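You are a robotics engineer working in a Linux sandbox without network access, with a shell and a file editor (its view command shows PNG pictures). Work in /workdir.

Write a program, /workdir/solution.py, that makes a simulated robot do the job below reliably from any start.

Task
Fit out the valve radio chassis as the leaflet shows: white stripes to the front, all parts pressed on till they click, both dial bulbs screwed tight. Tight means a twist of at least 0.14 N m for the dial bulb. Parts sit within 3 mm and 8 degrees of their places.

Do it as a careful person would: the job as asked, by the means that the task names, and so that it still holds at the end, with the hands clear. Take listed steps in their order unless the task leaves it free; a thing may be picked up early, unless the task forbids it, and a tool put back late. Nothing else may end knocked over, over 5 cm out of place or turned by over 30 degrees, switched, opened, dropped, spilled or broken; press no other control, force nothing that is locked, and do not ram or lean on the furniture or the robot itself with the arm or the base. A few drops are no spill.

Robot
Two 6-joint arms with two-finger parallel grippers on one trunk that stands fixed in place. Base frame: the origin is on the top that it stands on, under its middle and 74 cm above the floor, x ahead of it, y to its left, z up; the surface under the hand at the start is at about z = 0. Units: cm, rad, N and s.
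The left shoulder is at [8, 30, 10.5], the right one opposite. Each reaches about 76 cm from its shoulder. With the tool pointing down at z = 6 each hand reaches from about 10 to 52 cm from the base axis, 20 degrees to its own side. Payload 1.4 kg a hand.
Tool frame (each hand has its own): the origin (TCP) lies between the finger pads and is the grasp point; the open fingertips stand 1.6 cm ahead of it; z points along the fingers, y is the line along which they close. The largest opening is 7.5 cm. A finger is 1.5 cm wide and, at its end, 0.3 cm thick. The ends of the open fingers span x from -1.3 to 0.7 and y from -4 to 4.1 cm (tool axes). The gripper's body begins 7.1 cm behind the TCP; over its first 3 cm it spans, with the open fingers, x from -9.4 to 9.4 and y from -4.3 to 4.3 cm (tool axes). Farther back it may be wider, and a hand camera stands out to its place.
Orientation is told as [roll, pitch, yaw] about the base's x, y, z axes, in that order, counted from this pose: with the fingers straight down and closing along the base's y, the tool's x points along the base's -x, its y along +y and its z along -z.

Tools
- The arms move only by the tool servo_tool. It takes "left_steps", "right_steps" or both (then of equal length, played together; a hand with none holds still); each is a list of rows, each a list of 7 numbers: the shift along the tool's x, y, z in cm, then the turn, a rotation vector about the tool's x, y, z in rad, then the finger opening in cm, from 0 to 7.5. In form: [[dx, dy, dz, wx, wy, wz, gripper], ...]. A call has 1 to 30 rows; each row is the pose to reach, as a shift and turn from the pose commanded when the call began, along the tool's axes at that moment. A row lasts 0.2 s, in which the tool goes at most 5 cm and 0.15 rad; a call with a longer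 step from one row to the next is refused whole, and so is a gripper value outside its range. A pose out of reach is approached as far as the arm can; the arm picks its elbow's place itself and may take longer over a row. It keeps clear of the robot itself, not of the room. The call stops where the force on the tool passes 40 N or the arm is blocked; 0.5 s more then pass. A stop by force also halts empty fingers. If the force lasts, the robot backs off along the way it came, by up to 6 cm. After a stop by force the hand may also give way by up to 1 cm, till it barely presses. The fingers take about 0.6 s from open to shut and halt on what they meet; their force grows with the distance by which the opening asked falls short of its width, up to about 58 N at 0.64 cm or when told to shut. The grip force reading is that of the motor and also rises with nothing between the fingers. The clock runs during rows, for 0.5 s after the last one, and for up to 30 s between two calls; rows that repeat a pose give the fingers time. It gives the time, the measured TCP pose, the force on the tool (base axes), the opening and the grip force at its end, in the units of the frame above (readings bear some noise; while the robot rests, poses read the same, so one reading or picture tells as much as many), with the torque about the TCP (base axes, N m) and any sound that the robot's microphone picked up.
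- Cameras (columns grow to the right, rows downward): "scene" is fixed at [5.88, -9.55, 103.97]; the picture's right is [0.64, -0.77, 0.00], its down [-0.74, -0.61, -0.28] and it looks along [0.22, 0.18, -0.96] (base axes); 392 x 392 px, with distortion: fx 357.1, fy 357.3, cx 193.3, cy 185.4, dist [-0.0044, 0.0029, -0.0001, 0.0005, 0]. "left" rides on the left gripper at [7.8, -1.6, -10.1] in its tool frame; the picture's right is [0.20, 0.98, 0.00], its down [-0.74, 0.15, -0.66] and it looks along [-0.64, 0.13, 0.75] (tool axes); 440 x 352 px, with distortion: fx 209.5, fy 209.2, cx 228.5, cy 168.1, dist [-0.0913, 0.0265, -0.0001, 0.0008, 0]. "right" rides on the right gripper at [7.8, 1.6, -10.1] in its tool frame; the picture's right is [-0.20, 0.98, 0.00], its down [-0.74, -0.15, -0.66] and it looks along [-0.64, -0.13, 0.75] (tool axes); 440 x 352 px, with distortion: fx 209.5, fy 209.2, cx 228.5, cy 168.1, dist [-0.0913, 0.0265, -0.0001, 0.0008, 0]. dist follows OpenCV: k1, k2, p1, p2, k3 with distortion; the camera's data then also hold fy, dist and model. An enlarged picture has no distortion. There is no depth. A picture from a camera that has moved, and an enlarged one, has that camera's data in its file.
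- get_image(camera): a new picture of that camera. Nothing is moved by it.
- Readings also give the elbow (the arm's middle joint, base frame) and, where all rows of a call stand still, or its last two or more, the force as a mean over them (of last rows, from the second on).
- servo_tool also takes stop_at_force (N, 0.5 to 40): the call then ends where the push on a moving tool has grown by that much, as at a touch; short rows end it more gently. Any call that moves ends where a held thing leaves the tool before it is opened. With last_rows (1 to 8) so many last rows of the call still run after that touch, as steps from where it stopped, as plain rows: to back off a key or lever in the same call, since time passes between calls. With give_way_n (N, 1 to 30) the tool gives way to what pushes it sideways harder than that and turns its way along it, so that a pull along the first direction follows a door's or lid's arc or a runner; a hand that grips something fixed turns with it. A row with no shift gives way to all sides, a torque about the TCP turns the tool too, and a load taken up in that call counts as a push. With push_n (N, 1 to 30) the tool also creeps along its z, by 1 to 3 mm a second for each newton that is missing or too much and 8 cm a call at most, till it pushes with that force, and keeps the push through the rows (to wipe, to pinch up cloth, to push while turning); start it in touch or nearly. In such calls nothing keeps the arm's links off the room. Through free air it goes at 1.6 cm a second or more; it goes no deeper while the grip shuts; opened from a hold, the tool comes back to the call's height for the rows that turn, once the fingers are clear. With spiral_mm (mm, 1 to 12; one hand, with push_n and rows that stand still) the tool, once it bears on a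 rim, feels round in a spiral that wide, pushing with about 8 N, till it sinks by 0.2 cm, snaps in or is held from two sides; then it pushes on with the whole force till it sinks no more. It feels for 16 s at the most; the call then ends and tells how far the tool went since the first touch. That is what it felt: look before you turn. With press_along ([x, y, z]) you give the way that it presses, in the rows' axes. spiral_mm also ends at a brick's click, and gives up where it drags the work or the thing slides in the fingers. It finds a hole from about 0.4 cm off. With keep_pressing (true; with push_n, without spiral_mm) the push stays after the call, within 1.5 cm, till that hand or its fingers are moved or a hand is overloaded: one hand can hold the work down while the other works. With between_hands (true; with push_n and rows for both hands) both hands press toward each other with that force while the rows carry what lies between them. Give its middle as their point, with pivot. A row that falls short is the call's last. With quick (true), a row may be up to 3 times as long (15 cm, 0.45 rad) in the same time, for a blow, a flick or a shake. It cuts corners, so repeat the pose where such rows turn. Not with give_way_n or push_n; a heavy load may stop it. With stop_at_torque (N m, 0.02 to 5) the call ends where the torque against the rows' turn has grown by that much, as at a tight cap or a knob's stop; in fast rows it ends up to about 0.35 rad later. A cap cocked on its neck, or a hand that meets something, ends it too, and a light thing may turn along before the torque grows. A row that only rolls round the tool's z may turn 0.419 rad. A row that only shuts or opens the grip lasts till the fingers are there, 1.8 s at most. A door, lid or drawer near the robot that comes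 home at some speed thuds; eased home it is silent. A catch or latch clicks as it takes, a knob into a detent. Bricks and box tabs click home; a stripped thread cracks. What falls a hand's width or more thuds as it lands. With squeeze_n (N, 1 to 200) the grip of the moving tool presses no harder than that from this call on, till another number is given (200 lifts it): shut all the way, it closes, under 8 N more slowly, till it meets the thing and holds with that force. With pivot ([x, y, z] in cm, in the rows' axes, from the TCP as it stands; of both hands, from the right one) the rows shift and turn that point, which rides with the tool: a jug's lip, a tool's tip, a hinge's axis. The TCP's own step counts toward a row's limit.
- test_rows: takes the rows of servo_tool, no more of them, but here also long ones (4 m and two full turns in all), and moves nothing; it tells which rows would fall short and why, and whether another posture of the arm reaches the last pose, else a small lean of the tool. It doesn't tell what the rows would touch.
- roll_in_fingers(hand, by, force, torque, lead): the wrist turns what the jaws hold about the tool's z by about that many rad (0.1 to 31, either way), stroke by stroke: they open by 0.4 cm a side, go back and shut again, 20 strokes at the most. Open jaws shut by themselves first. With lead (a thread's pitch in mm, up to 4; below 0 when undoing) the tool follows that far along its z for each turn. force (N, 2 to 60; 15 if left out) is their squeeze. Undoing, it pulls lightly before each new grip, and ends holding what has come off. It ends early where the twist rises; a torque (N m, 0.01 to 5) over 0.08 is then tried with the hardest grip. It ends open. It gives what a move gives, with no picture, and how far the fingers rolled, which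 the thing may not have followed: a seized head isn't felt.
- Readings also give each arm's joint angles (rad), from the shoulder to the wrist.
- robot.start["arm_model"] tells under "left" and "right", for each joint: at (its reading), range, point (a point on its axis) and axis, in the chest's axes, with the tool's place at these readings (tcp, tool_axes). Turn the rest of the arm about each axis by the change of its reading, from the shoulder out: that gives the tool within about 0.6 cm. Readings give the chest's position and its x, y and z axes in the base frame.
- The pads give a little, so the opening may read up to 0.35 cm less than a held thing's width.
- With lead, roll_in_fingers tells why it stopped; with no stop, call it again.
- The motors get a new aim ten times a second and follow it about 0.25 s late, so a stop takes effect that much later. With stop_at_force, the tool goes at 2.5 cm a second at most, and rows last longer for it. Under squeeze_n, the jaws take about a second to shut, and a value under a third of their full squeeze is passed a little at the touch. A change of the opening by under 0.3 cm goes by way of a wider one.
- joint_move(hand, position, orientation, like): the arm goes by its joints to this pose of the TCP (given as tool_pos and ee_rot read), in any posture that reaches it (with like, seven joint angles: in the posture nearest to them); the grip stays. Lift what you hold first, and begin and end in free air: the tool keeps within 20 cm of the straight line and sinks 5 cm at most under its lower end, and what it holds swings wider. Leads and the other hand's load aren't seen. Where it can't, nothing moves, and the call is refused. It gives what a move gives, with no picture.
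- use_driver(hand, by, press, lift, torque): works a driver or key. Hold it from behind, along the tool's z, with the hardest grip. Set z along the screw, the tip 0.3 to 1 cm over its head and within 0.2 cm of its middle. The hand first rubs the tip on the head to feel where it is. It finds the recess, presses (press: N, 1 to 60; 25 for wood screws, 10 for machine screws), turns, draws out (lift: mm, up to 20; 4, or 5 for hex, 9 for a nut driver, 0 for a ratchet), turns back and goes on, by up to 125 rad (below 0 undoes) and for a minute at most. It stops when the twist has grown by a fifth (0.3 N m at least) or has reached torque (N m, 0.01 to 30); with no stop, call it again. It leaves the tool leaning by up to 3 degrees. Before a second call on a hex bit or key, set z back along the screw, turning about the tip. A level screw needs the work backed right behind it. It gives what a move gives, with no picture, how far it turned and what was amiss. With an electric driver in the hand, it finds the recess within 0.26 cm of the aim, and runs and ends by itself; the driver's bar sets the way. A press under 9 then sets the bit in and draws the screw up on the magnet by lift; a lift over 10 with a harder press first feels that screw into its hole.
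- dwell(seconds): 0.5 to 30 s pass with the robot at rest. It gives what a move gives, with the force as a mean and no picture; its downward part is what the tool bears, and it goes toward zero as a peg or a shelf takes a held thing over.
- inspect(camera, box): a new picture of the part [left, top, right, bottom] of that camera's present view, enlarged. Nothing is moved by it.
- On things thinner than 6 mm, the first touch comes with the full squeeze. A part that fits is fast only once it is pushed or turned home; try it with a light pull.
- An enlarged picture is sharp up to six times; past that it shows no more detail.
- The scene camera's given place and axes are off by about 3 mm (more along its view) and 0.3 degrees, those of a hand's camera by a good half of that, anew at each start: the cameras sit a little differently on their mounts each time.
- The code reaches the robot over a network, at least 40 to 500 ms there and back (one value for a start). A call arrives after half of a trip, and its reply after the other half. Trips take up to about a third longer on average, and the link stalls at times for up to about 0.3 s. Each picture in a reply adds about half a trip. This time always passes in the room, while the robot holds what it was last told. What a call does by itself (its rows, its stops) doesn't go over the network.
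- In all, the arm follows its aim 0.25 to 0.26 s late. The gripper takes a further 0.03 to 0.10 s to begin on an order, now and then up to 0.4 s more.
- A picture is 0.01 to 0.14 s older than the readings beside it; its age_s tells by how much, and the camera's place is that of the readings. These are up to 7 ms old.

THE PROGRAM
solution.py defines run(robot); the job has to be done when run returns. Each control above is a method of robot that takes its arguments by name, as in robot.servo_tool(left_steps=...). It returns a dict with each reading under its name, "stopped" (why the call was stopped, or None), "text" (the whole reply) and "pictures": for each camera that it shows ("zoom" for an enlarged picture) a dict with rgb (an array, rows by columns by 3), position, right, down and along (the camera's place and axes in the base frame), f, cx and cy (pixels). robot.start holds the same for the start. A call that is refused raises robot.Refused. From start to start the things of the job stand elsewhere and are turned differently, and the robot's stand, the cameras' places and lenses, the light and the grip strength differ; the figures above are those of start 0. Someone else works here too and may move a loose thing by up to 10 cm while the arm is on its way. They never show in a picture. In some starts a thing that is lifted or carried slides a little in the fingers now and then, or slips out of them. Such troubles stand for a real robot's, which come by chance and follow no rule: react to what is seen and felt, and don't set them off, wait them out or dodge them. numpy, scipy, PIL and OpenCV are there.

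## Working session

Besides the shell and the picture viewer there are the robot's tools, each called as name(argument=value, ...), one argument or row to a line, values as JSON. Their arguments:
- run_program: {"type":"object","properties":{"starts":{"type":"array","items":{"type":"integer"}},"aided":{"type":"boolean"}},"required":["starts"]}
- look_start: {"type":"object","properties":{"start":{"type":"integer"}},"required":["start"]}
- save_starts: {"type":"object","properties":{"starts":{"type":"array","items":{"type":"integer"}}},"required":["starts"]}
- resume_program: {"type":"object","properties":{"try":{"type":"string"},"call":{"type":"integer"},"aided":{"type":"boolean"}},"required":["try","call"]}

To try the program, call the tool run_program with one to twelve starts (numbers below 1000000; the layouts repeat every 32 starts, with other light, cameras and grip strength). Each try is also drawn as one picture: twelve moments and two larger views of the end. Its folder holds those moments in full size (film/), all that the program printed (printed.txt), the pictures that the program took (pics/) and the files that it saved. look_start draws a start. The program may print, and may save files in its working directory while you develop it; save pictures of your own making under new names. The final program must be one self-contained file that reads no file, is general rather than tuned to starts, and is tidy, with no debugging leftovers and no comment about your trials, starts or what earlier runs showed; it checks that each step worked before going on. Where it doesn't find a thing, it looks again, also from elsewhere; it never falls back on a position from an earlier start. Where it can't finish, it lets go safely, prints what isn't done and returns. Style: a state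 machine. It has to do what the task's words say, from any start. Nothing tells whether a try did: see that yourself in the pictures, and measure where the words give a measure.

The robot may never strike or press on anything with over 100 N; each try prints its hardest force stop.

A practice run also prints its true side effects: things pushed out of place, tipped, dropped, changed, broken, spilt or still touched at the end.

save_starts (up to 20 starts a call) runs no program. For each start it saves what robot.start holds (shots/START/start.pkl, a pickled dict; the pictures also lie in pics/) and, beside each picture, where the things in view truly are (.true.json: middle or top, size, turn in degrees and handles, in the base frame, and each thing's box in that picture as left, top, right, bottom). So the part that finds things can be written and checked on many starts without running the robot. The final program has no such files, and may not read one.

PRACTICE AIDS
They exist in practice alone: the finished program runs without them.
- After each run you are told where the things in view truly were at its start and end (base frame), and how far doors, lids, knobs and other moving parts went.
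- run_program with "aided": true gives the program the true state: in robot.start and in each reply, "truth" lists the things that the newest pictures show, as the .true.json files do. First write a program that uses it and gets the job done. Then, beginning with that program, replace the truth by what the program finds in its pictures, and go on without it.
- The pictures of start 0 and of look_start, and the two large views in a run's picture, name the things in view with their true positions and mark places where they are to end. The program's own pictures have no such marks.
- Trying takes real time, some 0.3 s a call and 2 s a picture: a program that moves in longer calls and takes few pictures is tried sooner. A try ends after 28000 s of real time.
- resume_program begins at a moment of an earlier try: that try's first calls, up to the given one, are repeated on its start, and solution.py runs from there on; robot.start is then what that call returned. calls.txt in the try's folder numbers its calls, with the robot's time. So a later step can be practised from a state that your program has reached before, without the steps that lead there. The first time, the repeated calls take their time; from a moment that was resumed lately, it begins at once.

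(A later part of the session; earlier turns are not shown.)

```bash
cd /workdir && cat src/h_job.py
```

```text
# ---------------------------------------------------------------- the job
class State(Enum):
    (FIND_CHASSIS, CALIBRATE, SURVEY, SEARCH, CHOOSE, INSPECT, PLAN, APPROACH, GRIP, CARRY, SET_DOWN, INSERT, PRESS, RELEASE,
     SCREW, CHECK, RECOVER, PUT_BY, FINISH, DONE) = range(20)


MOST_TRIES, MOST_MISHAPS, AWKWARD = 12, 60, 12
BULB_PINCH, BULB_SQUEEZE, BULB_TIGHT = 1.1, 45, 0.15


class Task:
    """One place on the chassis that has to be filled."""

    def __init__(self, kind, place):
        self.kind, self.place, self.tries, self.part = kind, place, 0, None
        self.tight = self.done = False


def upward(points):
    return np.c_[points, np.tile(EZ, (len(points), 1))]


class Fitter:
    """The state machine. Each state is the method of its name, and returns the state that comes next."""

    def __init__(self, robot):
        self.robot, self.bench = robot, Bench()
        self.arms = [Arm(robot, side) for side in ("left", "right")]
        self.tasks = [Task(kind, place) for step in STEPS for kind, place in step]
        self.arm, self.views, self.mishaps, self.lost_at = self.arms[0], [], 0, None
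        self.task = self.part = self.course = self.grip_number = self.origin = None
        self.hold = self.first_hold = self.held_width = None
        self.goal = self.plank = self.posture = None
        self.setbacks = 0
        self.seated = self.in_the_way = False

    def run(self):
        state = State.FIND_CHASSIS
        while state is not State.DONE:
            try:
                state = getattr(self, state.name.lower())()
            except (Mishap, self.robot.Refused) as mishap:
                print(f"{state.name.lower()}: {mishap}")
                self.mishaps += 1
                state = State.DONE if state is State.FINISH else State.RECOVER if self.mishaps < MOST_MISHAPS + 5 else State.FINISH
        for task in self.tasks:
            if not task.done:
                print(f"Not done: the {task.kind.name} at {task.place[:2]} on the chassis.")

    # getting about
    def other(self, arm):
        return self.arms[arm is self.arms[0]]

    def room(self, arm, skip=None):
        other = self.other(arm)
        return Room(self.bench.bulk(skip) + other.bulk(other.parking))

    def plan_for(self, part, seat):
        return Plan(part, seat, self.bench, {arm: self.room(arm, part) for arm in self.arms})

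    def travel(self, arm, goal, room, load=NO_LOAD):
        """Moves an arm along a clear way; tells whether there was one."""
        way = route(arm, room, goal, arm.width, load)
        if way is not None:
            self.arm = arm
            arm.follow(*way)
            if not arm.aim_known or np.abs(arm.aim - arm.joints).max() > 0.028:
                arm.renew_aim()
        return way is not None

    def park(self, arm):
        other = self.other(arm)
        return arm.parked() or self.travel(arm, arm.parking, Room(self.bench.bulk() + other.bulk(other.joints)))

    def go(self, arm, goal):
        return self.park(self.other(arm)) and self.travel(arm, goal, self.room(arm))

    def look_out(self, arms, spots, needs, near, skip=None):
        """Takes a camera to where it best shows the spots that need looking at. Tells how well it shows each."""
        offers, solids = [], self.bench.solids(skip)
        for arm in arms:
            ease = arm.novelty * (1 if self.other(arm).parked() else 0.6)
            ease = ease / (1 + 0.1 * np.linalg.norm((arm.lookouts - arm.joints) * JOINT_COSTS, axis=1))
            worth = np.concatenate([arm.sight(q, spots, near) @ needs for q in np.array_split(arm.lookouts, 1 + len(spots) // 80)])
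            best = np.argsort(-worth * ease)[:300]
            best = best[arm.clearance(self.room(arm), arm.lookouts[best], 7.5).min(1) > 1.6][:10 + 1500 // len(spots)]
            eyes = (arm.hand(arm.lookouts[best]) @ CAMERA_MOUNT[arm.side])[:, :3, 3]
            for k, eye, seen in zip(best, eyes, arm.sight(arm.lookouts[best], spots, near)):
                seen[seen > 0] *= ~solids.hide(eye, spots[seen > 0, :3] + 0.2 * spots[seen > 0, 3:6])
                offers.append((seen @ needs * ease[k], arm, arm.lookouts[k], seen))
        for _, arm, q, seen in sorted(offers, key=lambda offer: -offer[0])[:6]:
            arm.novelty *= 1 - 0.8 * kinship(arm.lookouts, q, 0.7)
            if self.go(arm, q):
                return seen
        raise Mishap("no way to a place to look from")

    def come_down(self, q, opening):
        """Lowers the open hand around a thing, and stops if it lands on something."""
        arm = self.arm
        rungs = way_out(arm, self.room(arm), q, opening)[0][::-1]
        arm.follow(rungs[:1], 0.4, opening, rest=1)
        arm.settle(arm.hand(rungs[0]), within=0.15, tries=2)
        halts = sorted({0, *range(max(len(rungs) - 4, 0), len(rungs))})
        for first, last in zip(halts, halts[1:]):
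            arm.glide(dense(rungs[first:last + 1], 0.018), 0.22)
            if arm.hand()[2, 3] > arm.hand(rungs[last])[2, 3] + 0.9:
                raise Mishap("the hand met something on its way down")
        arm.settle(arm.hand(q), tries=3)
        if arm.hand()[2, 3] > arm.hand(q)[2, 3] + 0.4:
            raise Mishap("the hand doesn't get all the way down")

    def rise(self, count):
        """Raises the hand by a few rungs, if the robot lets it."""
        rungs = ladder(self.arm, self.arm.joints, np.zeros(3))[:count + 1]
        if self.arm.barred_on(rungs) is None:
            self.arm.follow(rungs, 0.2)

    def let_go(self, opening):
        """Opens the hand a little, raises it clear and opens it wide."""
        arm = self.arm
        arm.follow([arm.joints], 0.2)
        arm.grip(opening)
        self.hold = None
        rungs = way_out(arm, self.room(arm), arm.joints, opening)[0]
        if arm.barred_on(rungs) is None:
            arm.glide(dense(rungs, 0.01), 0.22)
        elif not self.park(arm):
            raise Mishap("the hand can't be raised")
        arm.grip(7.5)
        if not arm.aim_known:
            arm.renew_aim()

    # seeing
    def take_in(self, shape, fit, T, view, blockers, own=np.zeros((6, 6))):
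        """Shares out between a thing's pose and the hand's what a picture shows them to be off. Gives the thing's pose."""
        arm = self.arm
        if fit.surprise > 3:
            arm.distrust(min(0.01 * fit.surprise ** 2, 0.5))
        fit = fit_shape(shape, fit.T, [view], arm.uncertainty(T[:3, 3]) + own, (3, 2), blockers, T)
        T = arm.learn(fit, T, own)
        arm.aimed(view)
        return T

    def blockers(self, skip=None, chassis=True):
        if self.hold is not None:
            self.part.T = self.arm.hand() @ self.hold
        return self.bench.solids(skip, chassis)

    def sight_chassis(self, view, reach=40):
        """Learns from the chassis in a picture where the hand truly is; tells whether it was seen."""
        T, blockers = self.bench.chassis, self.blockers(chassis=False)
        fit = search_shape(CHASSIS, [T], view, 3 * self.arm.uncertainty(T[:3, 3]), reach, blockers, T)
        fit.surprise *= np.sqrt(3)
        seen = fit.score > 0.3 and fit.count > 100 and fit.surprise < 30 * fit.score - 5
        if seen:
            self.take_in(CHASSIS, fit, T, view, blockers)
        return seen

    def follow_chassis(self):
        """Looks whether the chassis has been moved, and with it what is fitted; tells whether it was seen."""
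        view, old = self.arm.look(), self.bench.chassis
        if self.sight_chassis(view, 50):
            return True
        guesses = [old @ pose(rot_z(turn), place) for place in grid(-10, 10, -10, 10, 5) for turn in (-0.2, -0.07, 0.07, 0.2)]
        own, blockers = spread((9, 9, 0.01), (0.001, 0.001, 0.3)), self.part.kind.shape.solids.at(self.part.T)
        fit = search_shape(CHASSIS, guesses, view, own + self.arm.uncertainty(old[:3, 3]), 35, blockers, level=DECK, tries=8)
        if fit.score > 0.3 and fit.merit() > 3.7 and fit.count > 60:
            self.bench.chassis = self.take_in(CHASSIS, fit, old, view, blockers, own)
            for part in self.bench.parts:
                part.T = self.bench.chassis @ inv(old) @ part.T if part.fitted else part.T
        return self.bench.chassis is not old

    def sight_thing(self, thing, view, own, reach):
        """Finds a part or a plank near where it is thought to be; tells whether it was seen."""
        shape, blockers = thing.kind.shape, self.blockers(thing)
        prior = 2 * self.arm.uncertainty(thing.T[:3, 3]) + own
        pixels = min(reach * view.focal[0] / np.linalg.norm(thing.T[:3, 3] - view.camera[:3, 3]), 90)
        fit = search_shape(shape, [thing.T], view, prior, pixels, blockers, thing.T, count=300)
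        seen = fit.score > 0.22 and fit.count > 40 and fit.surprise < 7
        if seen:
            self.bench.shift(thing, self.take_in(shape, fit, thing.T, view, blockers, own))
        return seen

    def follow_planks(self, view):
        """Looks whether the planks in a picture have shifted."""
        own = spread((4, 4, 0.02), (0.002, 0.002, 0.15))
        for plank in (thing for thing in self.bench.furniture if thing.kind.top):
            shape, old, blockers, doubt = plank.kind.shape, plank.T, self.blockers(plank), self.arm.uncertainty(plank.T[:3, 3])
            stay = fit_shape(shape, old, [view], doubt + 0.01 * own, (8, 5, 3, 2), blockers, count=250)
            if stay.count > 40 and stay.score < 0.35:
                reach = min(7 * view.focal[0] / np.linalg.norm(old[:3, 3] - view.camera[:3, 3]), 70)
                guesses = old @ pose(rot_z(0.07 * np.arange(-4, 5)))
                fit = search_shape(shape, guesses, view, doubt + own, reach, blockers, old, BOARD_TOP, 4, 250)
                if fit.score > max(0.46, stay.score + 0.2) and fit.merit() > 5:
                    self.bench.shift(plank, self.take_in(shape, fit, old, view, blockers, own))

    def refresh(self, view, point):
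        """Corrects the places of the loose things about a point."""
        for thing in self.bench.things(self.part):
            if not thing.fitted and Room(placed(thing.kind.bulk, shifted(thing.T, 30 * EZ))).clearance(np.r_[point + 30 * EZ, 0], 12) < 11:
                prior = spread((0.6, 0.6, 0.02), (0.002, 0.002, 0.01 if thing in self.bench.furniture or thing.upright() else 0.1))
                fit = fit_shape(thing.kind.shape, thing.T, [view], prior, (9, 6, 4, 3, 2), self.blockers(thing), count=200)
                if fit.score > 0.25 and fit.count > 40:
                    self.bench.shift(thing, fit.T, self.part)

    def sight_load(self, view):
        """Sees how the part sits in the fingers, which may not be as it did."""
        kind, hand, blockers = self.part.kind, self.arm.hand(), self.blockers(self.part)
        T = hand @ self.first_hold
        about = lever(T[:3, 3] - hand[:3, 3])
        firm = about @ spread((0.15, 0.15, 0.15), (0.015, 0.03, 0.015), hand[:3, :3]) @ about.T + spread(0, (0, 0, 0.04), T[:3, :3])
        fit = fit_shape(kind.shape, hand @ self.hold, [view], firm, (10, 6, 4, 3, 2), blockers, T, 300)
        if fit.score < 0.3 or fit.surprise > 3.5:
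            guesses = [hand @ pose(rot_y(turn)) @ self.hold for turn in (0, -0.15, 0.15, -0.3, 0.3, -0.5, 0.5)]
            slid = search_shape(kind.shape, guesses, view, 25 * firm, 60, blockers, T, tries=4, count=300)
            if slid.score > max(fit.score + 0.05, 0.2):
                fit, self.first_hold = slid, inv(hand) @ slid.T
        if fit.score > 0.15:
            self.hold = inv(hand) @ fit.T

    def sight_goal(self):
        """Looks at the held part and at where it is to go."""
        arm, kind = self.arm, self.part.kind
        if not self.holding():
            raise Mishap(f"the {kind.name} has slipped out")
        points = np.vstack([apply(arm.hand() @ self.hold, [(0, 0, -kind.tail), (0, 0, min(kind.top, 4))]), self.target()[:3, 3]])
        view = arm.look(points, 3.8 if self.seated else 6.5)
        if self.plank:
            seen = self.sight_thing(self.plank, view, spread((0.4, 0.4, 0.02), (0.002, 0.002, 0.015)), 1.5)
        elif self.seated:
            seen = self.sight_chassis(view) or self.follow_chassis()
        else:
            seen = self.target()[2, 3] < DECK or self.sight_chassis(view) or self.sight_chassis(arm.look())
        self.sight_load(arm.aimed(view))
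        if kind in BLOCKS and self.setbacks < 2 and pins_side(arm.hand() @ self.hold, view, self.blockers(self.part)) < 0:
            self.hold, self.first_hold, self.origin = (T @ BLOCK_FLIP for T in (self.hold, self.first_hold, self.origin))
            self.setbacks = 2
            raise Mishap(f"the {kind.name} is held the wrong way round")
        return seen

    def shown(self, arm, postures, part):
        """What share of a part its neighbours leave in the camera's sight from each posture."""
        points, solids = apply(part.T, part.kind.shape.spots[:, :3]), self.bench.solids(part)
        points[:, 2] = np.maximum(points[:, 2], part.middle()[2])
        return np.array([1 - solids.hide(eye, points).mean() for eye in (arm.hand(postures) @ CAMERA_MOUNT[arm.side])[:, :3, 3]])

    def forget_part(self, near):
        """The part is not where it was thought to be."""
        self.bench.parts.remove(self.part)
        if self.part.handled:
            self.bench.dropped.add(self.part.kind)
        self.part, self.hold, self.lost_at = None, None, near
        return State.SEARCH

    # moving what is held
    def holding(self):
        return self.hold is not None and abs(self.arm.width - self.held_width) < 0.8

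    def seat(self):
        return self.bench.chassis @ pose(p=self.task.place)

    def base(self):
        return self.plank.T if self.plank else self.bench.chassis if self.seated else np.eye(4)

    def target(self, height=0.0):
        return shifted(self.base() @ self.goal, height * EZ)

    def height(self):
        """How far the held part is above its goal."""
        return (self.arm.hand() @ self.hold)[2, 3] - self.target()[2, 3]

    def lower(self, height, speed=0.1, push=0.0):
        arm = self.arm
        path = arm.solve(blend(arm.hand(), self.target(height) @ inv(self.hold), np.linspace(0, 1, 7)))[0]
        arm.glide(path, speed, push, self.target()[:3, 3], rest=1)

    def align(self, height):
        arm, tip = self.arm, apply(self.target(height), -self.part.kind.tail * EZ)
        if arm.solve(self.target(height) @ inv(self.hold))[1] < -0.02:
            raise Mishap(f"the place for the {self.part.kind.name} is out of reach")
        self.lower(height)
        arm.settle(self.target(height) @ inv(self.hold), tip, 0.05)
        if np.linalg.norm(apply(arm.hand() @ self.hold, -self.part.kind.tail * EZ)[:2] - tip[:2]) > 0.5:
            raise Mishap(f"the {self.part.kind.name} can't be brought over its place")

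    def stir(self, height, radius):
        """Feels for the holes in a circle while pressing lightly."""
        phase = np.linspace(0, 4 * np.pi, 29)
        swell = np.minimum(np.minimum(phase, phase[::-1]) / 2, 1)
< truncated lines 292-353 >
... view in self.views if owner is arm], bench)
        views, self.views = [view for _, view in self.views], []
        for kind in FURNITURE:
            bench.furniture.append(Thing(kind, seek_furniture(kind, views, bench)))
        seek_parts(views, bench)
        bench.surveyed = True
        return State.SEARCH

    def search(self):
        bench = self.bench
        spots = upward(bench.cells(3))
        needs = np.ones(len(spots))
        if self.lost_at is not None:
            needs = 0.01 + np.exp(-(np.linalg.norm(spots[:, :2] - self.lost_at[:2], axis=1) / 11) ** 2)
        for _ in range(12):
            if not any(map(bench.missing, KIT)):
                break
            needs *= 1 - 0.8 * self.look_out(self.arms, spots, needs, 24)
            view = self.arm.look()
            self.sight_chassis(view)
            self.follow_planks(view)
            seek_parts([view], bench, anywhere=True)
        else:
            bench.mistakes = []
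        self.lost_at = None
        return State.CHOOSE

    def choose(self):
        uncovered = [task.place[:2] for task in self.tasks if not task.done and task.kind is not CAN]
        for task in self.tasks:
            if not task.done and task.tries < MOST_TRIES and not (task.kind is CAN and task.place[:2] in uncovered):
                break
        else:
            return State.FINISH
        if self.mishaps >= MOST_MISHAPS:
            return State.FINISH
        if task is not self.task:
            for arm in self.arms:
                arm.novelty[:], arm.troubles = 1, []
        self.task, self.part, self.in_the_way = task, task.part, False
        task.tries += 1
        if task.part:
            return State.SCREW
        loose = [part for part in self.bench.parts if part.kind is task.kind and not part.fitted]
        if not loose:
            task.tries += 3
            return State.SEARCH
        self.part = min(loose, key=lambda part: np.linalg.norm(part.middle() - self.seat()[:3, 3]) + 30 * part.snags - 50 * part.handled)
        return State.INSPECT

    def inspect(self):
        part, kind = self.part, self.part.kind
        spots = upward(part.ends() + kind.radius * EZ)
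        if kind.stripe is not None and part.upright():
            turned = part.T @ TURNS[::2]
            spots = np.c_[apply(turned, kind.stripe[1, :3])[:, 0], turned[:, :3, :3] @ kind.stripe[1, 3:]]
        needs, part.stripe_seen = np.ones(len(spots)), False
        for _ in range(6):
            if part.misses >= 2:
                self.bench.mistakes.append((kind, part.middle()))
                return self.forget_part(part.middle())
            needs *= 1 - 0.9 * np.minimum(2 * self.look_out(self.arms, spots, needs, 20, part), 1)
            arm, wide = self.arm, self.arm.look()
            self.sight_chassis(wide)
            self.follow_planks(wide)
            view, blockers = arm.look(part.ends(), kind.radius + 2.5), self.blockers(part)
            fit = locate(part, view, self.bench, arm.uncertainty(part.T[:3, 3]))
            if fit.score < 0.2:
                part.misses += 1
                continue
            part.T = levelled(kind, fit.T)
            if kind in BLOCKS:
                side = pins_side(part.T, view, blockers)
                part.T = part.T @ BLOCK_FLIP if side < 0 else part.T
                if not side and not (part.upright() and part.T[2, 3] > BOARD_TOP - 0.5):
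                    part.misses += 0.5
                    continue
            turn = stripe_turn(part, view, blockers) if kind.stripe is not None and part.upright() else None
            if turn is not None:
                part.T, part.stripe_seen = part.T @ pose(rot_z(turn)), True
            if self.sight_thing(part, view, resting(part.T, 1.0), 0.3):
                self.refresh(arm.aimed(wide), part.middle())
                if kind.stripe is None or part.stripe_seen or not part.upright():
                    break
        return State.PLAN

    def plan(self):
        part, seat, parts = self.part, None if self.in_the_way else self.seat(), self.bench.parts
        self.course = self.plan_for(part, seat)
        if self.course.cost > AWKWARD and not self.in_the_way:
            gaps = {other: np.linalg.norm(other.middle() - [part.middle(), seat[:3, 3]], axis=1).min() for other in parts}
            near = [other for other in sorted(parts, key=gaps.get) if other is not part and not other.fitted and gaps[other] < 14]
            for other in near[:3]:
                parts.remove(other)
                eased = self.plan_for(part, seat).cost < self.course.cost - 4
                parts.append(other)
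                if eased and self.plan_for(other, None).cost < AWKWARD:
                    self.part, self.in_the_way = other, True
                    return State.INSPECT
        return State.APPROACH

    def approach(self):
        part, grips = self.part, self.course.grips
        for arm, number in self.course.picks():
            q = arm.solve(part.T @ grips.tools[number])[0]
            rungs, room = way_out(arm, self.room(arm), q, grips.openings[number])
            rungs = ladder(arm, q, np.zeros(3))[len(rungs) - 1:][:5]
            shown = self.shown(arm, rungs, part)
            goals = (arm.solve(T @ grips.tools[number])[0] for T, _, _ in self.course.goals(arm, number)[:3])
            if room > -0.15 and shown.max() > 0.4 and self.park(self.other(arm)) and arm.allowed(q) and any(map(arm.allowed, goals)):
                if self.go(arm, rungs[np.argmax(shown - 0.08 * np.arange(len(rungs)))]):
                    break
            arm.troubles.append(q)
        else:
            self.task.tries += 0.5
            if self.course.cost < np.inf and self.task.tries < MOST_TRIES:
                return State.PLAN
            raise Mishap(f"no way to take hold of the {part.kind.name}")
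        self.grip_number, self.posture = number, q
        view = arm.look(part.ends(), part.kind.radius + 2.0)
        if not self.sight_thing(part, view, resting(part.T, 0.2), 2.0) or arm.solve(part.T @ grips.tools[number])[1] < -0.01:
            arm.troubles.append(q)
            return State.CHOOSE
        return State.GRIP

    def grip(self):
        arm, part, grips, number = self.arm, self.part, self.course.grips, self.grip_number
        self.come_down(arm.solve(part.T @ grips.tools[number])[0], grips.openings[number])
        low, lift = arm.hand(), part.kind.lift + 0.2
        arm.grip(0.0)
        self.origin, self.held_width = part.T, arm.width
        part.misses = part.misses + 1 if arm.width < 0.3 else 0
        if abs(arm.width + 0.12 - grips.widths[number]) > (0.45 if number < len(grips.exact) else 1.5):
            raise Mishap(f"the fingers don't have the {part.kind.name} as they should")
        arm.glide(arm.solve(shifted(low, np.outer(np.linspace(0, lift, 6), EZ)))[0], 0.15, rest=1)
        if arm.hand()[2, 3] - low[2, 3] < 0.5 * lift:
            raise Mishap(f"the {part.kind.name} doesn't come up")
        hold = inv(low) @ part.T
        self.hold = self.first_hold = shifted(hold, -apply(hold, grips.pinches[number])[1] * EY)
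        self.setbacks, arm.snapped, part.handled = 0, False, True
        return State.CARRY

    def carry(self):
        arm, kind = self.arm, self.part.kind
        room, load = self.room(arm, self.part), moved_balls(self.hold, kind.balls)
        goals = self.course.goals(arm, self.grip_number) if self.setbacks < 2 and self.task.tries < MOST_TRIES else []
        back = [(self.origin, False, self.bench.plank_under(kind, self.origin))]
        for T, self.seated, self.plank in chain(goals, back, self.course.refuges(arm, self.grip_number)):
            self.goal = inv(self.base()) @ T
            heights = (kind.rise if self.seated else kind.tail) + np.array([1.2, 0.8, 0.4])
            q, margins = arm.solve(shifted(T, np.outer(np.r_[heights, 0], EZ)) @ inv(self.hold))
            above, self.posture = q[np.argmax(margins > min(0.01, margins[2] - 1e-6))], q[-1]
            if margins[2:].min() > -0.005 and arm.allowed(q[-1]) and self.travel(arm, above, room, load):
                return State.INSERT if self.seated or self.plank else State.SET_DOWN
            arm.troubles.append(self.posture)
        raise Mishap(f"no way to carry the {kind.name}")

    def set_down(self):
        if not self.plank:
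            if not self.sight_goal() and self.setbacks < 2:
                raise Mishap(f"the place for the {self.part.kind.name} doesn't show")
            self.align(0.5)
        for depth in (0.3, 0.7, 1.1, 1.5, 1.9):
            self.lower(-depth, 0.06)
            if self.height() > 0.3 - depth:
                break
        return State.RELEASE

    def insert(self):
        arm, kind = self.arm, self.part.kind
        rise, entry = (kind.rise, kind.entry) if self.seated else (kind.tail, kind.tail)
        if not self.sight_goal():
            raise Mishap(f"the place for the {kind.name} doesn't show")
        if rise > entry + 1:
            self.align(rise + 0.3)
            self.sight_goal()
            self.align(rise + 0.3)
        for radius in (0.18, 0.35, 0.5):
            self.align(entry + 0.25)
            self.sight_goal()
            self.align(entry + 0.25)
            self.lower(entry - 0.65, 0.04, 1.5)
            caught = entry - (0.16 if kind is BULB else 0.3)
            if self.height() > caught or kind is BULB:
                self.stir(entry - 0.65, radius)
            if self.height() < caught or arm.snapped:
                return State.PRESS if self.seated and kind is not BULB else State.RELEASE if self.seated else State.SET_DOWN
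        raise Mishap(f"the {kind.name} doesn't go in")

    def press(self):
        arm = self.arm
        for push in np.arange(4, self.part.kind.push + 1, 4):
            if not arm.snapped:
                q = arm.solve(self.target(max(self.height() - 0.4, -0.2)) @ inv(self.hold))[0]
                arm.follow([q + arm.give(q, self.target()[:3, 3], push)], 0.2, rest=2)
        return State.RELEASE

    def release(self):
        part = self.part
        part.T = self.target(max(self.height(), 0) if self.seated and not self.arm.snapped else 0)
        if self.seated and part.kind is BULB:
            self.task.part, part.fitted = part, True
        elif self.seated and self.arm.snapped and self.height() < 0.4:
            self.task.done = part.fitted = True
        self.let_go(self.held_width + FINGER_PLAY)
        return State.CHECK if self.seated and part.kind is not BULB else State.CHOOSE

    def screw(self):
        seat = self.seat()
        for arm, tools in self.strokes(seat[:3, 3] + BULB_PINCH * EZ)[:8]:
            self.posture, end = arm.solve(tools[[0, -1]])[0]
            if self.park(self.other(arm)) and arm.allowed(self.posture) and arm.allowed(end):
                if self.go(arm, way_out(arm, self.room(arm), self.posture, 2.6)[0][-1]):
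                    break
        else:
            raise Mishap("no room to turn the dial bulb")
        view = arm.look(self.part.ends(), 4.5)
        self.sight_chassis(view)
        if not self.sits(view, 0.7):
            self.task.part, self.task.tight, self.part.fitted = None, False, False
            return State.CHOOSE
        self.come_down(arm.solve(tools[0])[0], 2.6)
        task, twists = self.task, [0.05]
        for _ in range(int(260 / len(tools)) + 4):
            arm.grip(0.0, BULB_SQUEEZE)
            if not 1.1 < arm.width < 1.52:
                raise Mishap("the fingers don't have the dial bulb as they should")
            # Should the fingers slide off during a stroke, the next one is a short one that tests the twist.
            was_tight, task.tight = task.tight, True
            stroke = tools[:10] if was_tight else tools
            arm.glide(arm.solve(stroke)[0], 0.95, 2.0, seat[:3, 3], rest=1)
            task.tight = arm.twist > np.median(twists) + BULB_TIGHT
            if was_tight and task.tight:
                task.done, self.part.T = True, shifted(seat, -0.2 * EZ)
                self.let_go(2.6)
                return State.CHOOSE
            if task.tight:
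                arm.follow([arm.joints], 0.2)
            else:
                twists.append(arm.twist)
            arm.grip(2.6)
            arm.glide(arm.solve(stroke[::-1])[0], 1.0)
            arm.settle(tools[0], within=0.1, tries=2)
        raise Mishap("the dial bulb doesn't get tight")

    def sits(self, view, within):
        """Whether a picture shows the part on its seat, no higher than so much."""
        part, seat = self.part, self.seat()
        fit = fit_shape(part.kind.shape, part.T, [view], spread((0.05, 0.05, 0.3), 0.03), (8, 5, 3, 2), self.blockers(part), count=300)
        return fit.score > 0.15 and fit.T[2, 3] - seat[2, 3] < within

    def check(self):
        if not self.task.done:
            view = self.arm.look(self.part.ends(), 4.5)
            self.sight_chassis(view)
            self.task.done = self.part.fitted = bool(self.arm.snapped and self.sits(view, 0.3))
        if not self.task.done:
            self.arm.troubles.append(self.posture)
        return State.CHOOSE

    def recover(self):
        arm = self.arm
        if not self.bench.surveyed:
            self.bench.furniture = []
            return State.FIND_CHASSIS
        if self.posture is not None:
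            arm.troubles.append(self.posture)
        if self.part is not None:
            self.part.snags += 1
        arm.play([arm.aim] * 2)
        if self.holding():
            self.setbacks += 1
            if self.seated and arm.snapped:
                return State.RELEASE
            if self.setbacks > 4:
                return State.PUT_BY
            self.rise(2)
            return State.CARRY
        dropped = self.hold is not None
        if arm.opening < 7.4:
            self.let_go(max(arm.width + 0.6, min(self.held_width or 0, 4)))
        elif not arm.aim_known:
            self.rise(3)
            arm.renew_aim()
        if dropped:
            return self.forget_part(arm.hand()[:3, 3])
        return State.CHOOSE

    def put_by(self):
        """Lowers a part that can't be carried anywhere onto what is under it."""
        arm = self.arm
        for _ in range(40):
            lower = shifted(arm.hand(), -0.8 * EZ)
            arm.glide(arm.solve(blend(arm.hand(), lower, np.linspace(0, 1, 3)))[0], 0.1, rest=1)
            if arm.hand()[2, 3] > lower[2, 3] + 0.5:
                break
        self.part.T = arm.hand() @ self.hold
        self.bench.dropped.add(self.part.kind)
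        self.let_go(self.held_width + FINGER_PLAY)
        return State.CHOOSE

    def finish(self):
        if self.holding():
            self.put_by()
        elif self.arm.opening < 7.4:
            self.let_go(max(self.arm.width + 0.6, 2.6))
        for arm in sorted(self.arms, key=lambda arm: arm is not self.arm):
            self.park(arm)
        return State.DONE


def run(robot):
    Fitter(robot).run()
```

```bash
cd /workdir && sed -n 290,355p src/h_job.py
```

```text
        phase = np.linspace(0, 4 * np.pi, 29)
        swell = np.minimum(np.minimum(phase, phase[::-1]) / 2, 1)
        turns = 0.4 * radius * swell * np.sin(1.5 * phase) * (self.part.kind.turns < AZIMUTHS)
        shifts = radius * swell[:, None] * rot_z(phase)[:, :, 0]
        path = self.arm.solve(self.target(height) @ pose(rot_z(turns), shifts) @ inv(self.hold))[0]
        self.arm.trace(path, 1.5, self.target()[:3, 3])

    def strokes(self, pinch):
        """The ways to turn a bulb, the best first: an arm and its tool's poses along one stroke."""
        turns, offers = np.arange(-2 * np.pi, 2 * np.pi, 0.1), []
        for arm in self.arms:
            for lean in (0, 0.25, -0.25, 0.5, -0.5):
                tools = pose(rot_z(-turns) @ rot_y(lean) @ TOOL_DOWN, pinch) @ pose(p=-1.15 * EZ)
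                q, margin = arm.solve(tools)
                gaps = arm.clearance(self.room(arm, self.part), q, 2.6)
                free = (margin > 0.04) & (gaps.min(-1) > 0.3) & (gaps[:, -1] > 1.1) & (gaps[:, TIP_BALLS:].min(-1) > 0.7)
                for run in np.split(np.arange(len(turns)), np.flatnonzero(np.diff(free)) + 1):
                    if free[run[0]] and len(run) > 5:
                        stroke = run[max(len(run) - 30, 0) // 2:][:30]
                        worth = np.log(len(stroke)) + 0.25 * (arm is self.arm) - 2.5 * abs(lean) - 0.3 * arm.shyness(q[stroke[0]])
                        offers.append((worth, arm, tools[stroke]))
        return [offer[1:] for offer in sorted(offers, key=lambda offer: -offer[0])]

    # the states
    def find_chassis(self):
        for arm in self.arms:
            self.park(arm)
        fit = seek_chassis(View(self.robot.get_image(camera="scene")["pictures"]["scene"]))
        spots = upward(grid(15, 40, -30, 55, 4, DECK))
        needs = np.ones(len(spots))
        for _ in range(8):
            if fit.score > 0.38 and fit.count > 150:
                self.bench.chassis = fit.T
                return State.CALIBRATE
            needs *= 1 - 0.8 * self.look_out(self.arms, spots, needs, 35)
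            fit = seek_chassis(self.arm.look())
        return State.FINISH

    def calibrate(self):
        spots, self.views = upward(apply(self.bench.chassis, grid(-8, 8, -14, 14, 4, SOCKET_TOP))), []
        for arm in self.arms:
            nears = [30, 20, 15]
            for _ in range(6):
                if nears:
                    self.look_out([arm], spots, np.ones(len(spots)), nears[0])
                    view = arm.look()
                    if self.sight_chassis(view, 70 if len(nears) == 3 else 50):
                        self.views.append((arm, view))
                        nears.pop(0)
            if len(nears) == 3:
                raise Mishap(f"the {arm.side} hand doesn't see the chassis")
        return State.SURVEY

    def survey(self):
        bench = self.bench
        spots = upward(bench.cells(3))
        needs = np.ones(len(spots))
        for _ in range(13):
            needs *= 1 - 0.85 * self.look_out(self.arms, spots, needs, 32)
            self.views.append((self.arm, self.arm.look()))
            self.sight_chassis(self.views[-1][1])
            self.views[-1][1].maps = None
        for arm in self.arms:
            arm.gain[:] = white_balance([view for owner, view in self.views if owner is arm], bench)
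        views, self.views = [view for _, view in self.views], []
        for kind in FURNITURE:
```

```bash
cd /workdir && cat src/d_arm.py
```

```text
# ---------------------------------------------------------------- keeping clear of things
class Room:
    """Boxes and cylinders over the table, to be kept clear of."""

    def __init__(self, bulk):
        self.poses = np.array([T for T, _, _ in bulk], np.float32)
        self.halves = np.array([half for _, half, _ in bulk], np.float32)
        self.round = np.array([is_round for _, _, is_round in bulk])
        self.extent = (np.abs(self.poses[:, :3, :3]) @ self.halves[:, :, None])[:, :, 0]

    def clearance(self, balls, most=3.0):
        """For balls (x, y, z, radius) of any leading shape: the room around each, up to so much."""
        flat = balls.reshape(-1, 4).astype(np.float32).T.copy()
        gaps = np.minimum(flat[2] - flat[3], most)
        reach = flat[3] + most
        low, high = flat[:3] - reach, flat[:3] + reach
        starts, ends = self.poses[:, :3, 3] - self.extent, self.poses[:, :3, 3] + self.extent
        for k in np.flatnonzero((starts < high.max(1, initial=-999)).all(1) & (ends > low.min(1, initial=999)).all(1)):
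            near = np.flatnonzero(((starts[k, :, None] < high) & (ends[k, :, None] > low)).all(0))
            out = np.abs(self.poses[k, :3, :3].T @ (flat[:3, near] - self.poses[k, :3, 3:]))
            if self.round[k]:
                out = np.array([np.hypot(out[0], out[1]), out[2]]) - self.halves[k, 1:, None]
            else:
                out -= self.halves[k, :, None]
            distance = np.linalg.norm(np.maximum(out, 0), axis=0) + np.minimum(out.max(0), 0)
            gaps[near] = np.minimum(gaps[near], distance - flat[3, near])
        return gaps.reshape(balls.shape[:-1])


def finger_balls():
    """One finger as balls; y counts outwards from its inner face."""
    balls = []
    for z, radius, count in ((1.42, 0.2, 3), (0.75, 0.32, 3), (-0.15, 0.48, 3), (-1.25, 0.68, 3), (-2.6, 0.95, 3)):
        for x in np.linspace(0.6 - 0.8 * radius, z - 2.15 + 1.2 * radius, count):
            balls.append((x, radius, z, radius))
    return np.array(balls + [(x, 1.35, z, 1.4) for x, z in ((-0.6, -4.6), (-2.8, -4.6), (-5.0, -4.9), (-0.6, -6.4), (-8.0, -7.0))])


FINGER_BALLS = finger_balls()
TIP_BALLS = 18
BODY_BALLS = np.array([(x, y, -8.3, 1.6) for x in (-0.8, -4.4, -7.9) for y in (-2.9, 0, 2.9)]
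                      + [(-4.4, 0, -11.5, 3.4), (-7.6, 0, -10.3, 2.1), (-4.4, 0, -16.6, 4.3)])
CAMERA_BALLS = np.array([(8.4, 1.7, -10.7, 2.2), (5.2, 1.1, -11.2, 1.3), (2.2, 0.6, -11.4, 1.3)])
GUARDED_BALLS = np.array([(x, side * y, z, r) for side in (1, -1) for x, y, z, r in (
    (0, 3.9, 1.4, 0.05), (-0.6, 5.1, -4.6, 1.1), (-5, 5.1, -4.9, 0.85), (-8, 5.1, -7, 1.1), (-0.8, 2.9, -8.3, 1.15), (-7.9, 2.9, -8.3, 1.0))]
    + [(-4.4, 0, -11.5, 2.5), (-4.4, 0, -16.6, 2.4), (8.4, 1.7, -10.7, 0.9), (4, 0.9, -11.3, 0.65)])
CAMERA_MOUNT = {"left": pose(rot((-0.599, -0.488, 1.303)), (7.758, -1.606, -9.998)),
                "right": pose(rot((-0.515, -0.633, 1.690)), (7.762, 1.607, -10.069))}
FIELD = np.linspace(-1.4, 1.4, 57)
NO_LOAD = np.zeros((0, 4))


def fingers_at(opening):
    finger = FINGER_BALLS + np.multiply.outer(np.divide(opening, 2), [0, 1, 0, 0])[..., None, :]
    return np.stack([finger, finger * (1, -1, 1, 1)], -2).reshape(finger.shape[:-2] + (2 * len(FINGER_BALLS), 4))


def moved_balls(T, balls):
    centres = apply(T, balls[..., :3])
    return np.concatenate([centres, np.broadcast_to(balls[..., 3:], centres.shape[:-1] + (1,))], -1)


def from_line(points, start, end):
    """Distances of rows of points from the lines between two points."""
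    start, span = start[..., None, :], (end - start)[..., None, :]
    share = np.clip(((points - start) * span).sum(-1) / (span * span).sum(-1), 0, 1)
    return np.linalg.norm(points - start - share[..., None] * span, axis=-1)


def guard_gap(side, q):
    """About how far the hand is from where the robot itself stops it short of its trunk, the arm's base or the upper arm."""
    T, points, axes = arm_chain(side, q)
    base, shoulder, elbow, wrist, centre = (points[..., k, :] for k in range(5))
    hand = apply(T, GUARDED_BALLS[:, :3] * (1, -1 if side == "left" else 1, 1))
    hand = np.concatenate([hand, np.stack([centre - 4.0 * axes[..., 4, :], wrist], -2)], -2)
    back = 0.73 * np.cross(unit(elbow - shoulder), axes[..., 1, :])
    out = np.maximum(np.abs(hand - ARM_BASE[side] - 0.85 * EX) - (1.05, 8.45, 4.65), 0)
    gaps = [from_line(hand, 0 * EZ, 6.2 * EZ) - 4.9, from_line(hand, base, base + 10 * EZ) - 5.25,
            np.linalg.norm(out, axis=-1) - 2.7, from_line(hand, shoulder + back, elbow + back) - 5.7]
    return (np.min(gaps, 0) - np.r_[GUARDED_BALLS[:, 3], 3.5, 4.45]).min(-1)


def dense(path, step=0.03):
    """A path of joint angles with no joint going farther than so much from point to point."""
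    path = np.asarray(path)
    counts = np.maximum(np.ceil(np.abs(np.diff(path[:, :6], axis=0)).max(1) / step), 1).astype(int)
    return np.vstack([a + (b - a) * np.arange(n)[:, None] / n for a, b, n in zip(path, path[1:], counts)] + [path[-1]])


def gripper_solids(opening):
    """What the gripper hides from its own camera, with a little to spare."""
    corners = np.array([(0.75, -0.12, 1.75), (-0.7, -0.12, 1.75), (0.75, 0.5, 1.75), (-0.7, 0.5, 1.75),
                        (0.85, -0.05, -5.6), (0.85, 3.0, -5.6), (-7.9, -0.05, -5.6), (-7.9, 3.0, -5.6)])
    fingers = [hull_planes((corners + (0, opening / 2, 0)) * (1, side, 1)) for side in (1, -1)]
    return Solids(fingers + [box_planes((-9.6, -6.5, -16), (1.0, 6.5, -5.5))])


# ---------------------------------------------------------------- one arm
STIFFNESS = np.array([80.0, 80.0, 80.0, 10.0, 10.0, 10.0])
FRICTION = np.array([5.0, 10.0, 9.0, 8.0, 7.0, 8.0]) * 1e-3
JOINT_COSTS = np.array([1.0, 1.0, 0.8, 0.6, 0.6, 0.4])
# How far the hand may truly lie from its readings, in six groups of six: the joints' zeros, their sag under the
# hand's weight, their errors that change with their angles, the stand, the camera's mount, and the rest.
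ERROR_SIZES = np.array([(0.015, 0.03, 0.04, 0.045, 0.035, 0.035), (0.001, 0.03, 0.04, 0.045, 0.02, 0.005),
                        (0.005, 0.05, 0.015, 0.01, 0.01, 0.003), (1.3, 0.8, 0.5, 0.01, 0.01, 0.02),
                        (0.12, 0.12, 0.15, 0.004, 0.004, 0.004), (0.045, 0.045, 0.045, 0.002, 0.002, 0.002)]).ravel()
JOINTS, STAND, MOUNT, REST = slice(0, 18), slice(18, 24), slice(24, 30), slice(30, 36)


def kinship(q, other, width):
    """How alike postures are, from 0 to 1."""
    return np.exp(-(((q - other) * JOINT_COSTS / width) ** 2).sum(-1))


class Mishap(Exception):
    """A move ended otherwise than it was meant to."""


class Arm:
    """Moves one arm, and learns from its camera where its hand truly is."""

    def __init__(self, robot, side):
        self.robot, self.side = robot, side
        self.errors, self.doubt, self.snapped = np.zeros(36), np.diag(ERROR_SIZES ** 2), False
        self.parking = np.array([1.1 if side == "left" else -0.45, -0.5, 1.5, 1.0, 0, 0])
        self.read(robot.start)
        self.aim, self.aim_known = self.joints.copy(), False
        self.opening, self.last_look, self.troubles, self.barred = 7.5, self.joints, [], []
        self.lens, self.gain = View(robot.start["pictures"][side]), np.ones(3, np.float32)
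        self.fixed_balls = np.vstack([BODY_BALLS, CAMERA_BALLS * (1, -1 if side == "left" else 1, 1, 1)])
        self.field = self.free_field()
        q = np.random.default_rng(0).uniform((-2.3, -0.9, 0.3, 0.4, -0.9, -1.9), (2.3, 1.0, 2.7, 1.48, 0.9, 1.9), (14000, 6))
        T = forward(side, q)
        self.lookouts = q[(np.abs(T[:, 2, 3] - 24) < 9) & (T[:, 2, 2] < -0.6) & (T[:, 0, 3] > 0)]
        self.novelty = np.ones(len(self.lookouts))

    def read(self, reply):
        q = joints_from_reading(self.side, reply[self.side + "_joint angles"])
        weights = np.repeat([100.0, 1500.0], 3)
        gap = difference(pose_from_reading(self.side, reply), forward(self.side, q)) * weights
        rows = np.vstack([jacobian(self.side, q) * weights[:, None], 2000 * np.eye(6)])
        self.joints = q + np.linalg.lstsq(rows, np.r_[gap, np.zeros(6)], rcond=None)[0]
        self.width = reply[self.side + "_gripper_width"]
        self.force = np.array(reply.get(self.side + "_mean force", reply[self.side + "_force"]))
        self.twist = reply[self.side + "_torque"][2]
        self.snapped |= any(line.startswith("heard") and ("snap" in line or "click" in line) for line in reply["text"].splitlines())
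        return reply

    def parked(self):
        return np.abs(self.joints - self.parking).max() < 0.1

    # where the hand is
    def error_terms(self, q):
        T, points, axes = arm_chain(self.side, q)
        levers = T[..., None, :3, 3] - 12 * T[..., None, :3, 2] - 4 * T[..., None, :3, 0] - points
        return np.stack([np.ones_like(q), (levers[..., 0] * axes[..., 1] - levers[..., 1] * axes[..., 0]) / 30, np.cos(q) - 0.7], -2)

    def joint_errors(self, q):
        return (self.errors[JOINTS].reshape(3, 6) * self.error_terms(q)).sum(-2)

    def ends(self):
        base, stand, mount, rest = pose(p=ARM_BASE[self.side]), self.errors[STAND], self.errors[MOUNT], self.errors[REST]
        return nudged(base, stand) @ inv(base), nudged(np.eye(4), mount + rest)

    def hand(self, q=None):
        q = self.joints if q is None else q
        before, after = self.ends()
        return before @ forward(self.side, q + self.joint_errors(q)) @ after

    def solve(self, T):
        """The readings at which the hand truly has these poses, and how far they are inside its reach."""
        before, after = self.ends()
        true, margin = inverse(self.side, inv(before) @ T @ inv(after))
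        q = true - self.joint_errors(true - self.joint_errors(true))
        return q, np.minimum(margin, np.minimum(q - JOINT_LOW, JOINT_HIGH - q).min(-1))

    def sensitivity(self, point):
        """How the errors shift and turn the hand, told about a point in the room."""
        T, J = self.hand(), jacobian(self.side, self.joints, point)
        own = lever(point - T[:3, 3]) @ np.kron(np.eye(2), T[:3, :3])
        return np.hstack([J * term for term in self.error_terms(self.joints)] + [lever(point - ARM_BASE[self.side]), own, own])

    def uncertainty(self, point):
        G = self.sensitivity(point)
        return G @ self.doubt @ G.T

    def learn(self, fit, T, own=np.zeros((6, 6))):
        """Takes in that a thing at T, give or take its own covariance, was seen as the fit tells. Gives its likeliest pose."""
        G = -self.sensitivity(T[:3, 3])
        before = G @ self.doubt @ G.T + own
        weight, step = np.linalg.inv(before), difference(fit.T, T)
        gain = self.doubt @ G.T @ weight
        self.errors = self.errors + gain @ step
        self.doubt = self.doubt - gain @ (before - np.linalg.inv(weight + fit.information)) @ gain.T
        return nudged(T, own @ weight @ step)

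    def distrust(self, share):
        """Gives up a share of what was learnt."""
        self.doubt = self.doubt + share * (np.diag(ERROR_SIZES ** 2) - self.doubt)

    def forget_locals(self):
        kept = np.ones(36)
        kept[REST] = 0.9 * np.exp(-np.abs(self.joints - self.last_look).sum() / 0.5)
        fresh = (1 - kept ** 2) * ERROR_SIZES ** 2
        fresh[STAND] += np.array([0.015, 0.015, 0, 0, 0, 0.0003]) ** 2
        self.errors, self.doubt = self.errors * kept, self.doubt * np.outer(kept, kept) + np.diag(fresh)
        self.last_look = self.joints

    # pictures
    def look(self, points=None, size=None):
        """A picture, enlarged on some points with so much around them if they are given."""
        self.forget_locals()
        if points is None:
            picture = self.robot.get_image(camera=self.side)["pictures"][self.side]
        else:
            pixels, depth = self.aimed(self.lens).project(np.atleast_2d(points))
            rim = size * self.lens.focal[0] / np.maximum(depth, 3.0)[:, None]
            low, high, whole = (pixels - rim).min(0), (pixels + rim).max(0), self.lens.size
            span = whole * np.clip(((high - low) / whole).max(), 0.17, 0.99)
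            corner = np.clip((low + high - span) / 2, 0, whole - span - 1)
            picture = self.robot.inspect(camera=self.side, box=[int(v) for v in (*corner, *(corner + span))])["pictures"]["zoom"]
        return self.aimed(View(picture))

    def aimed(self, view):
        T = self.hand()
        view.camera, view.blockers, view.gain = T @ CAMERA_MOUNT[self.side], gripper_solids(self.width).at(T), self.gain
        return view

    def sight(self, q, spots, near):
        """How well the camera would show spots (point and normal) from each posture, from 0 to 1."""
        cameras, spots = (self.hand(q) @ CAMERA_MOUNT[self.side]).astype(np.float32), spots.astype(np.float32)
        rays = spots[:, :3] - cameras[:, None, :3, 3]
        local, distance = rays @ cameras[:, :3, :3], np.linalg.norm(rays, axis=-1)
        cells = (local[..., :2] / np.maximum(local[..., 2:], 0.1) + FIELD[-1]) / (FIELD[1] - FIELD[0])
        cells = np.clip(cells + 0.5, 0, len(FIELD) - 1).astype(np.int16)
        facing = np.clip(-(rays * spots[:, 3:6]).sum(-1) / distance / 0.4 - 0.85, 0, 1)
        return self.field[cells[..., 1], cells[..., 0]] * np.minimum(near / distance, 1) ** 2 * facing

    def free_field(self):
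        """The directions in which the camera sees past the open fingers."""
        view = self.aimed(self.lens)
        points = apply(view.camera, 30 * np.stack(np.broadcast_arrays(FIELD, FIELD[:, None], 1.0), -1).reshape(-1, 3))
        free = view.shows(points, 10).reshape(len(FIELD), -1).astype(np.uint8)
        return np.clip((cv2.distanceTransform(free, cv2.DIST_L2, 3) - 1) / 3.5, 0, 1) ** 0.7

    # room taken up
    def balls(self, q, opening, load=NO_LOAD, T=None):
        """The hand, what it holds and the arm as balls; the fingertips come first."""
        T = self.hand(q) if T is None else T
        _, points, axes = arm_chain(self.side, q)
        links = [points[..., 4, :] - 4.0 * axes[..., 4, :], points[..., 3, :]]
        links += [points[..., 3, :] + s * (points[..., 2, :] - points[..., 3, :]) for s in (0.25, 0.5, 0.75, 1.0)]
        links = np.stack(links, -2)
        links = np.concatenate([links, np.full(links.shape[:-1] + (1,), 5.0)], -1)
        return np.concatenate([moved_balls(T, fingers_at(opening)), moved_balls(T, np.vstack([self.fixed_balls, load])), links], -2)

    def clearance(self, room, q, opening, load=NO_LOAD, T=None):
        """The room around each ball, and last that which the robot's own guard may still grant."""
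        balls = self.balls(q, opening, load, T)
        gaps = room.clearance(balls)
        if len(load):
            points, held = arm_chain(self.side, q)[1], slice(-6 - len(load), -6)
            for a, b, radius in ((0, 1, 4.6), (1, 2, 3.7)):
                distance = from_line(balls[..., held, :3], points[..., a, :], points[..., b, :])
                gaps[..., held] = np.minimum(gaps[..., held], distance - load[:, 3] - radius)
        return np.concatenate([gaps, self.guard(q)[..., None] + 0.2], -1)

    def guard(self, q):
        """How far the hand is from where the robot stops it, less about the postures that the robot has barred."""
        errors = [(max(guard_gap(self.side, other), 0) + 0.4) * kinship(q, other, 0.35) for other in self.barred]
        return guard_gap(self.side, q) - np.max(errors, 0, initial=0)

    def allowed(self, q):
        """Whether the robot's own guard lets the arm have these joint angles. Where that is in doubt, the robot is asked."""
        if not -0.2 < self.guard(q) < 3.0:
            return self.guard(q) > 0
        for folded in ((-0.95, 2.15, 1.1), (-0.6, 1.6, 1.3)):
            way = [self.aim] + [np.r_[end[0], folded, end[4:]] for end in (self.aim, q)] + [q]
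            aims = np.vstack([np.linspace(a, b, 11)[1:] for a, b in zip(way, way[1:])])
            if "30 (row" not in self.robot.test_rows(**self.rows(aims))["text"]:
                return True
        self.barred.append(q)
        return False

    def barred_on(self, path):
        """Asks the robot about a path; gives the first joint angles on it that its guard bars, if there are any."""
        aims = path[np.linspace(len(path) - 1, 0, min(len(path), 30)).astype(int)[::-1]]
        row = re.search(r"row (\d+):[^;]*would meet", self.robot.test_rows(**self.rows(aims))["text"])
        return aims[int(row[1]) - 1] if row else None

    def shyness(self, q):
        """A cost for postures like those in which something has gone wrong."""
        return sum(2.5 * kinship(q, other, 0.2) for other in self.troubles)

    def bulk(self, q):
        """This arm as something for the other one to keep clear of."""
        points = arm_chain(self.side, q)[1]
        upper = [np.r_[points[1] + s * (points[2] - points[1]), 5.0] for s in (0, 0.25, 0.5, 0.75)]
        balls = np.vstack([self.balls(q, 7.5)[2 * len(FINGER_BALLS) - 8:], upper, np.r_[self.hand(q)[:3, 3], 4.0]])
        return [post_at(x, y, r + 3, z - r - 3, z + r + 3) for x, y, z, r in balls] + [post_at(*points[0, :2], 7.0, 0, 12)]

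    # moving
    def rows(self, aims):
        steps = inv(forward(self.side, self.aim)) @ forward(self.side, aims)
        turns = rotvec(steps[:, :3, :3])
        for before, turn in zip(turns, turns[1:]):
            if before @ turn < -4:
                turn -= 2 * np.pi * unit(turn)
        return {self.side + "_steps": np.c_[steps[:, :3, 3], turns, np.full(len(steps), self.opening)].tolist()}

    def play(self, aims, opening=None, **options):
        """Sends joint aims as rows."""
        self.opening = self.opening if opening is None else float(np.clip(opening, 0, 7.5))
        aims = np.clip(np.atleast_2d(aims), JOINT_LOW + 0.002, JOINT_HIGH - 0.002)
        for first in range(0, len(aims), 30):
            way = np.vstack([self.aim, aims[first:first + 30]])
            reply = self.read(self.robot.servo_tool(**self.rows(way[1:]), **options))
            self.aim = way[-1]
            self.aim_known &= bool(guard_gap(self.side, way[1:]).min() > 2.0)
            if reply["stopped"] or "out of reach" in reply["text"]:
                self.aim, self.aim_known = self.joints.copy(), False
                short = re.search(r"\(row (\d+):.*short by ([\d.]+) cm", reply["text"])
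                if short and not reply["stopped"]:
                    # Only a stop takes the aim back to where the hand is; a push stays on.
                    last = way[int(short[1]) - 1:][:2]
                    self.aim = last.mean(0) if np.abs(last[1] - last[0]).max() < 0.05 else self.aim
                self.barred += [self.aim] * ("would meet" in reply["text"])
                raise Mishap(reply["stopped"] or "the arm fell short")

    def follow(self, path, speed=1.0, opening=None, rest=0, **options):
        """Goes from the present aim through the joint aims of a path, starting and ending gently."""
        path = np.vstack([self.aim, np.clip(path, JOINT_LOW + 0.002, JOINT_HIGH - 0.002)])
        path = dense(np.c_[path, np.r_[np.ravel(speed)[0], np.broadcast_to(speed, len(path) - 1)]])
        path, speed = path[:, :6], path[1:, 6]
        T = forward(self.side, path)
        shifts = np.linalg.norm(np.diff(T[:, :3, 3], axis=0), axis=1)
        turns = np.linalg.norm(rotvec(T[1:, :3, :3] @ np.swapaxes(T[:-1, :3, :3], 1, 2)), axis=1)
        lengths = np.max([shifts / 4.7, turns / 0.14, np.abs(np.diff(path, axis=0)).max(1) / 0.2], axis=0) / speed
        marks = np.r_[0, np.cumsum(lengths + 1e-9)]
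        count = int(np.ceil(marks[-1] + min(marks[-1], 2.0)))
        pace = np.minimum(np.minimum(np.arange(1, count + 1), np.arange(count, 0, -1)) / 3, 1.0)
        pace = pace if marks[-1] <= pace.sum() else np.ones(count)
        times = np.cumsum(pace) / pace.sum() * marks[-1]
        aims = np.array([np.interp(times, marks, column) for column in path.T]).T
        self.play(np.vstack([aims] + [aims[-1]] * rest), opening, **options)

    def renew_aim(self):
        """In free air: makes the robot's aim and the one reckoned with here the same again."""
        q = np.clip(self.joints, JOINT_LOW + 0.03, JOINT_HIGH - 0.03)
        T = forward(self.side, q)
        angles = Rotation.from_matrix(T[:3, :3] @ TOOL_DOWN).as_euler("xyz")
        try:
            self.read(self.robot.joint_move(hand=self.side, position=T[:3, 3].tolist(), orientation=angles.tolist()))
        except self.robot.Refused:
            return
        self.aim, self.aim_known = q, True

    def miss(self, q, point):
        """How far a point that rides with the hand, and the hand's turn, are from where they would be at q."""
        gap = jacobian(self.side, self.joints, point) @ (q - self.joints)
        return np.linalg.norm(gap[:3]), np.linalg.norm(gap[3:])

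    def settle(self, T, point=None, within=0.1, tries=4):
        """Works off what friction leaves between the hand and a pose close by."""
        q = self.solve(T)[0]
        point = T[:3, 3] if point is None else point
        for _ in range(tries):
            shift, turn = self.miss(q, point)
            if shift < within and turn < 0.2 * within:
                return
            if not self.aim_known:
                self.aim = self.joints + np.clip(self.aim - self.joints, -2 * FRICTION, 2 * FRICTION)
            lead = np.clip(self.aim - self.joints - 0.3 * (q - self.joints), -3 * FRICTION, 3 * FRICTION)
            self.follow([q + np.where(np.abs(q - self.joints) > 2 * FRICTION, 0.8 * FRICTION * np.sign(q - self.joints), lead)], 0.6)

    def leading(self, path, pushes, point):
        """Aims that lead a path of readings by the joints' friction and by pushes downwards."""
        lead, aims = np.clip(self.aim - self.joints, -1.5 * FRICTION, 1.5 * FRICTION), []
        for before, q, push in zip(path, path[1:], pushes):
            lead = lead + (FRICTION * np.sign(q - before) - lead) * np.clip(np.abs(q - before) / 0.002 - 0.3, 0, 0.6)
            aims.append(q + lead + self.give(q, point, push))
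        return aims

    def glide(self, path, speed, push=0.0, point=0 * EZ, rest=0):
        """Follows a path of readings closely, with a push downwards that grows along it."""
        self.follow(self.leading(path, push * np.linspace(0, 1, len(path))[1:] ** 2, point), speed, rest=rest)

    def trace(self, path, push, point):
        """Follows a path of readings closely, a row to each point, pushing downwards all the way."""
        self.play(self.leading(path, np.full(len(path), push), point))

    def give(self, q, point, push):
        """How far the soft joints give way when a point on the hand pushes down so hard."""
        _, points, axes = arm_chain(self.side, q)
        return np.cross(axes, point[..., None, :] - points)[..., 2] * -push / 100 / STIFFNESS

    def grip(self, opening, squeeze=200):
        self.play([self.aim] * 3, opening, squeeze_n=squeeze)
```

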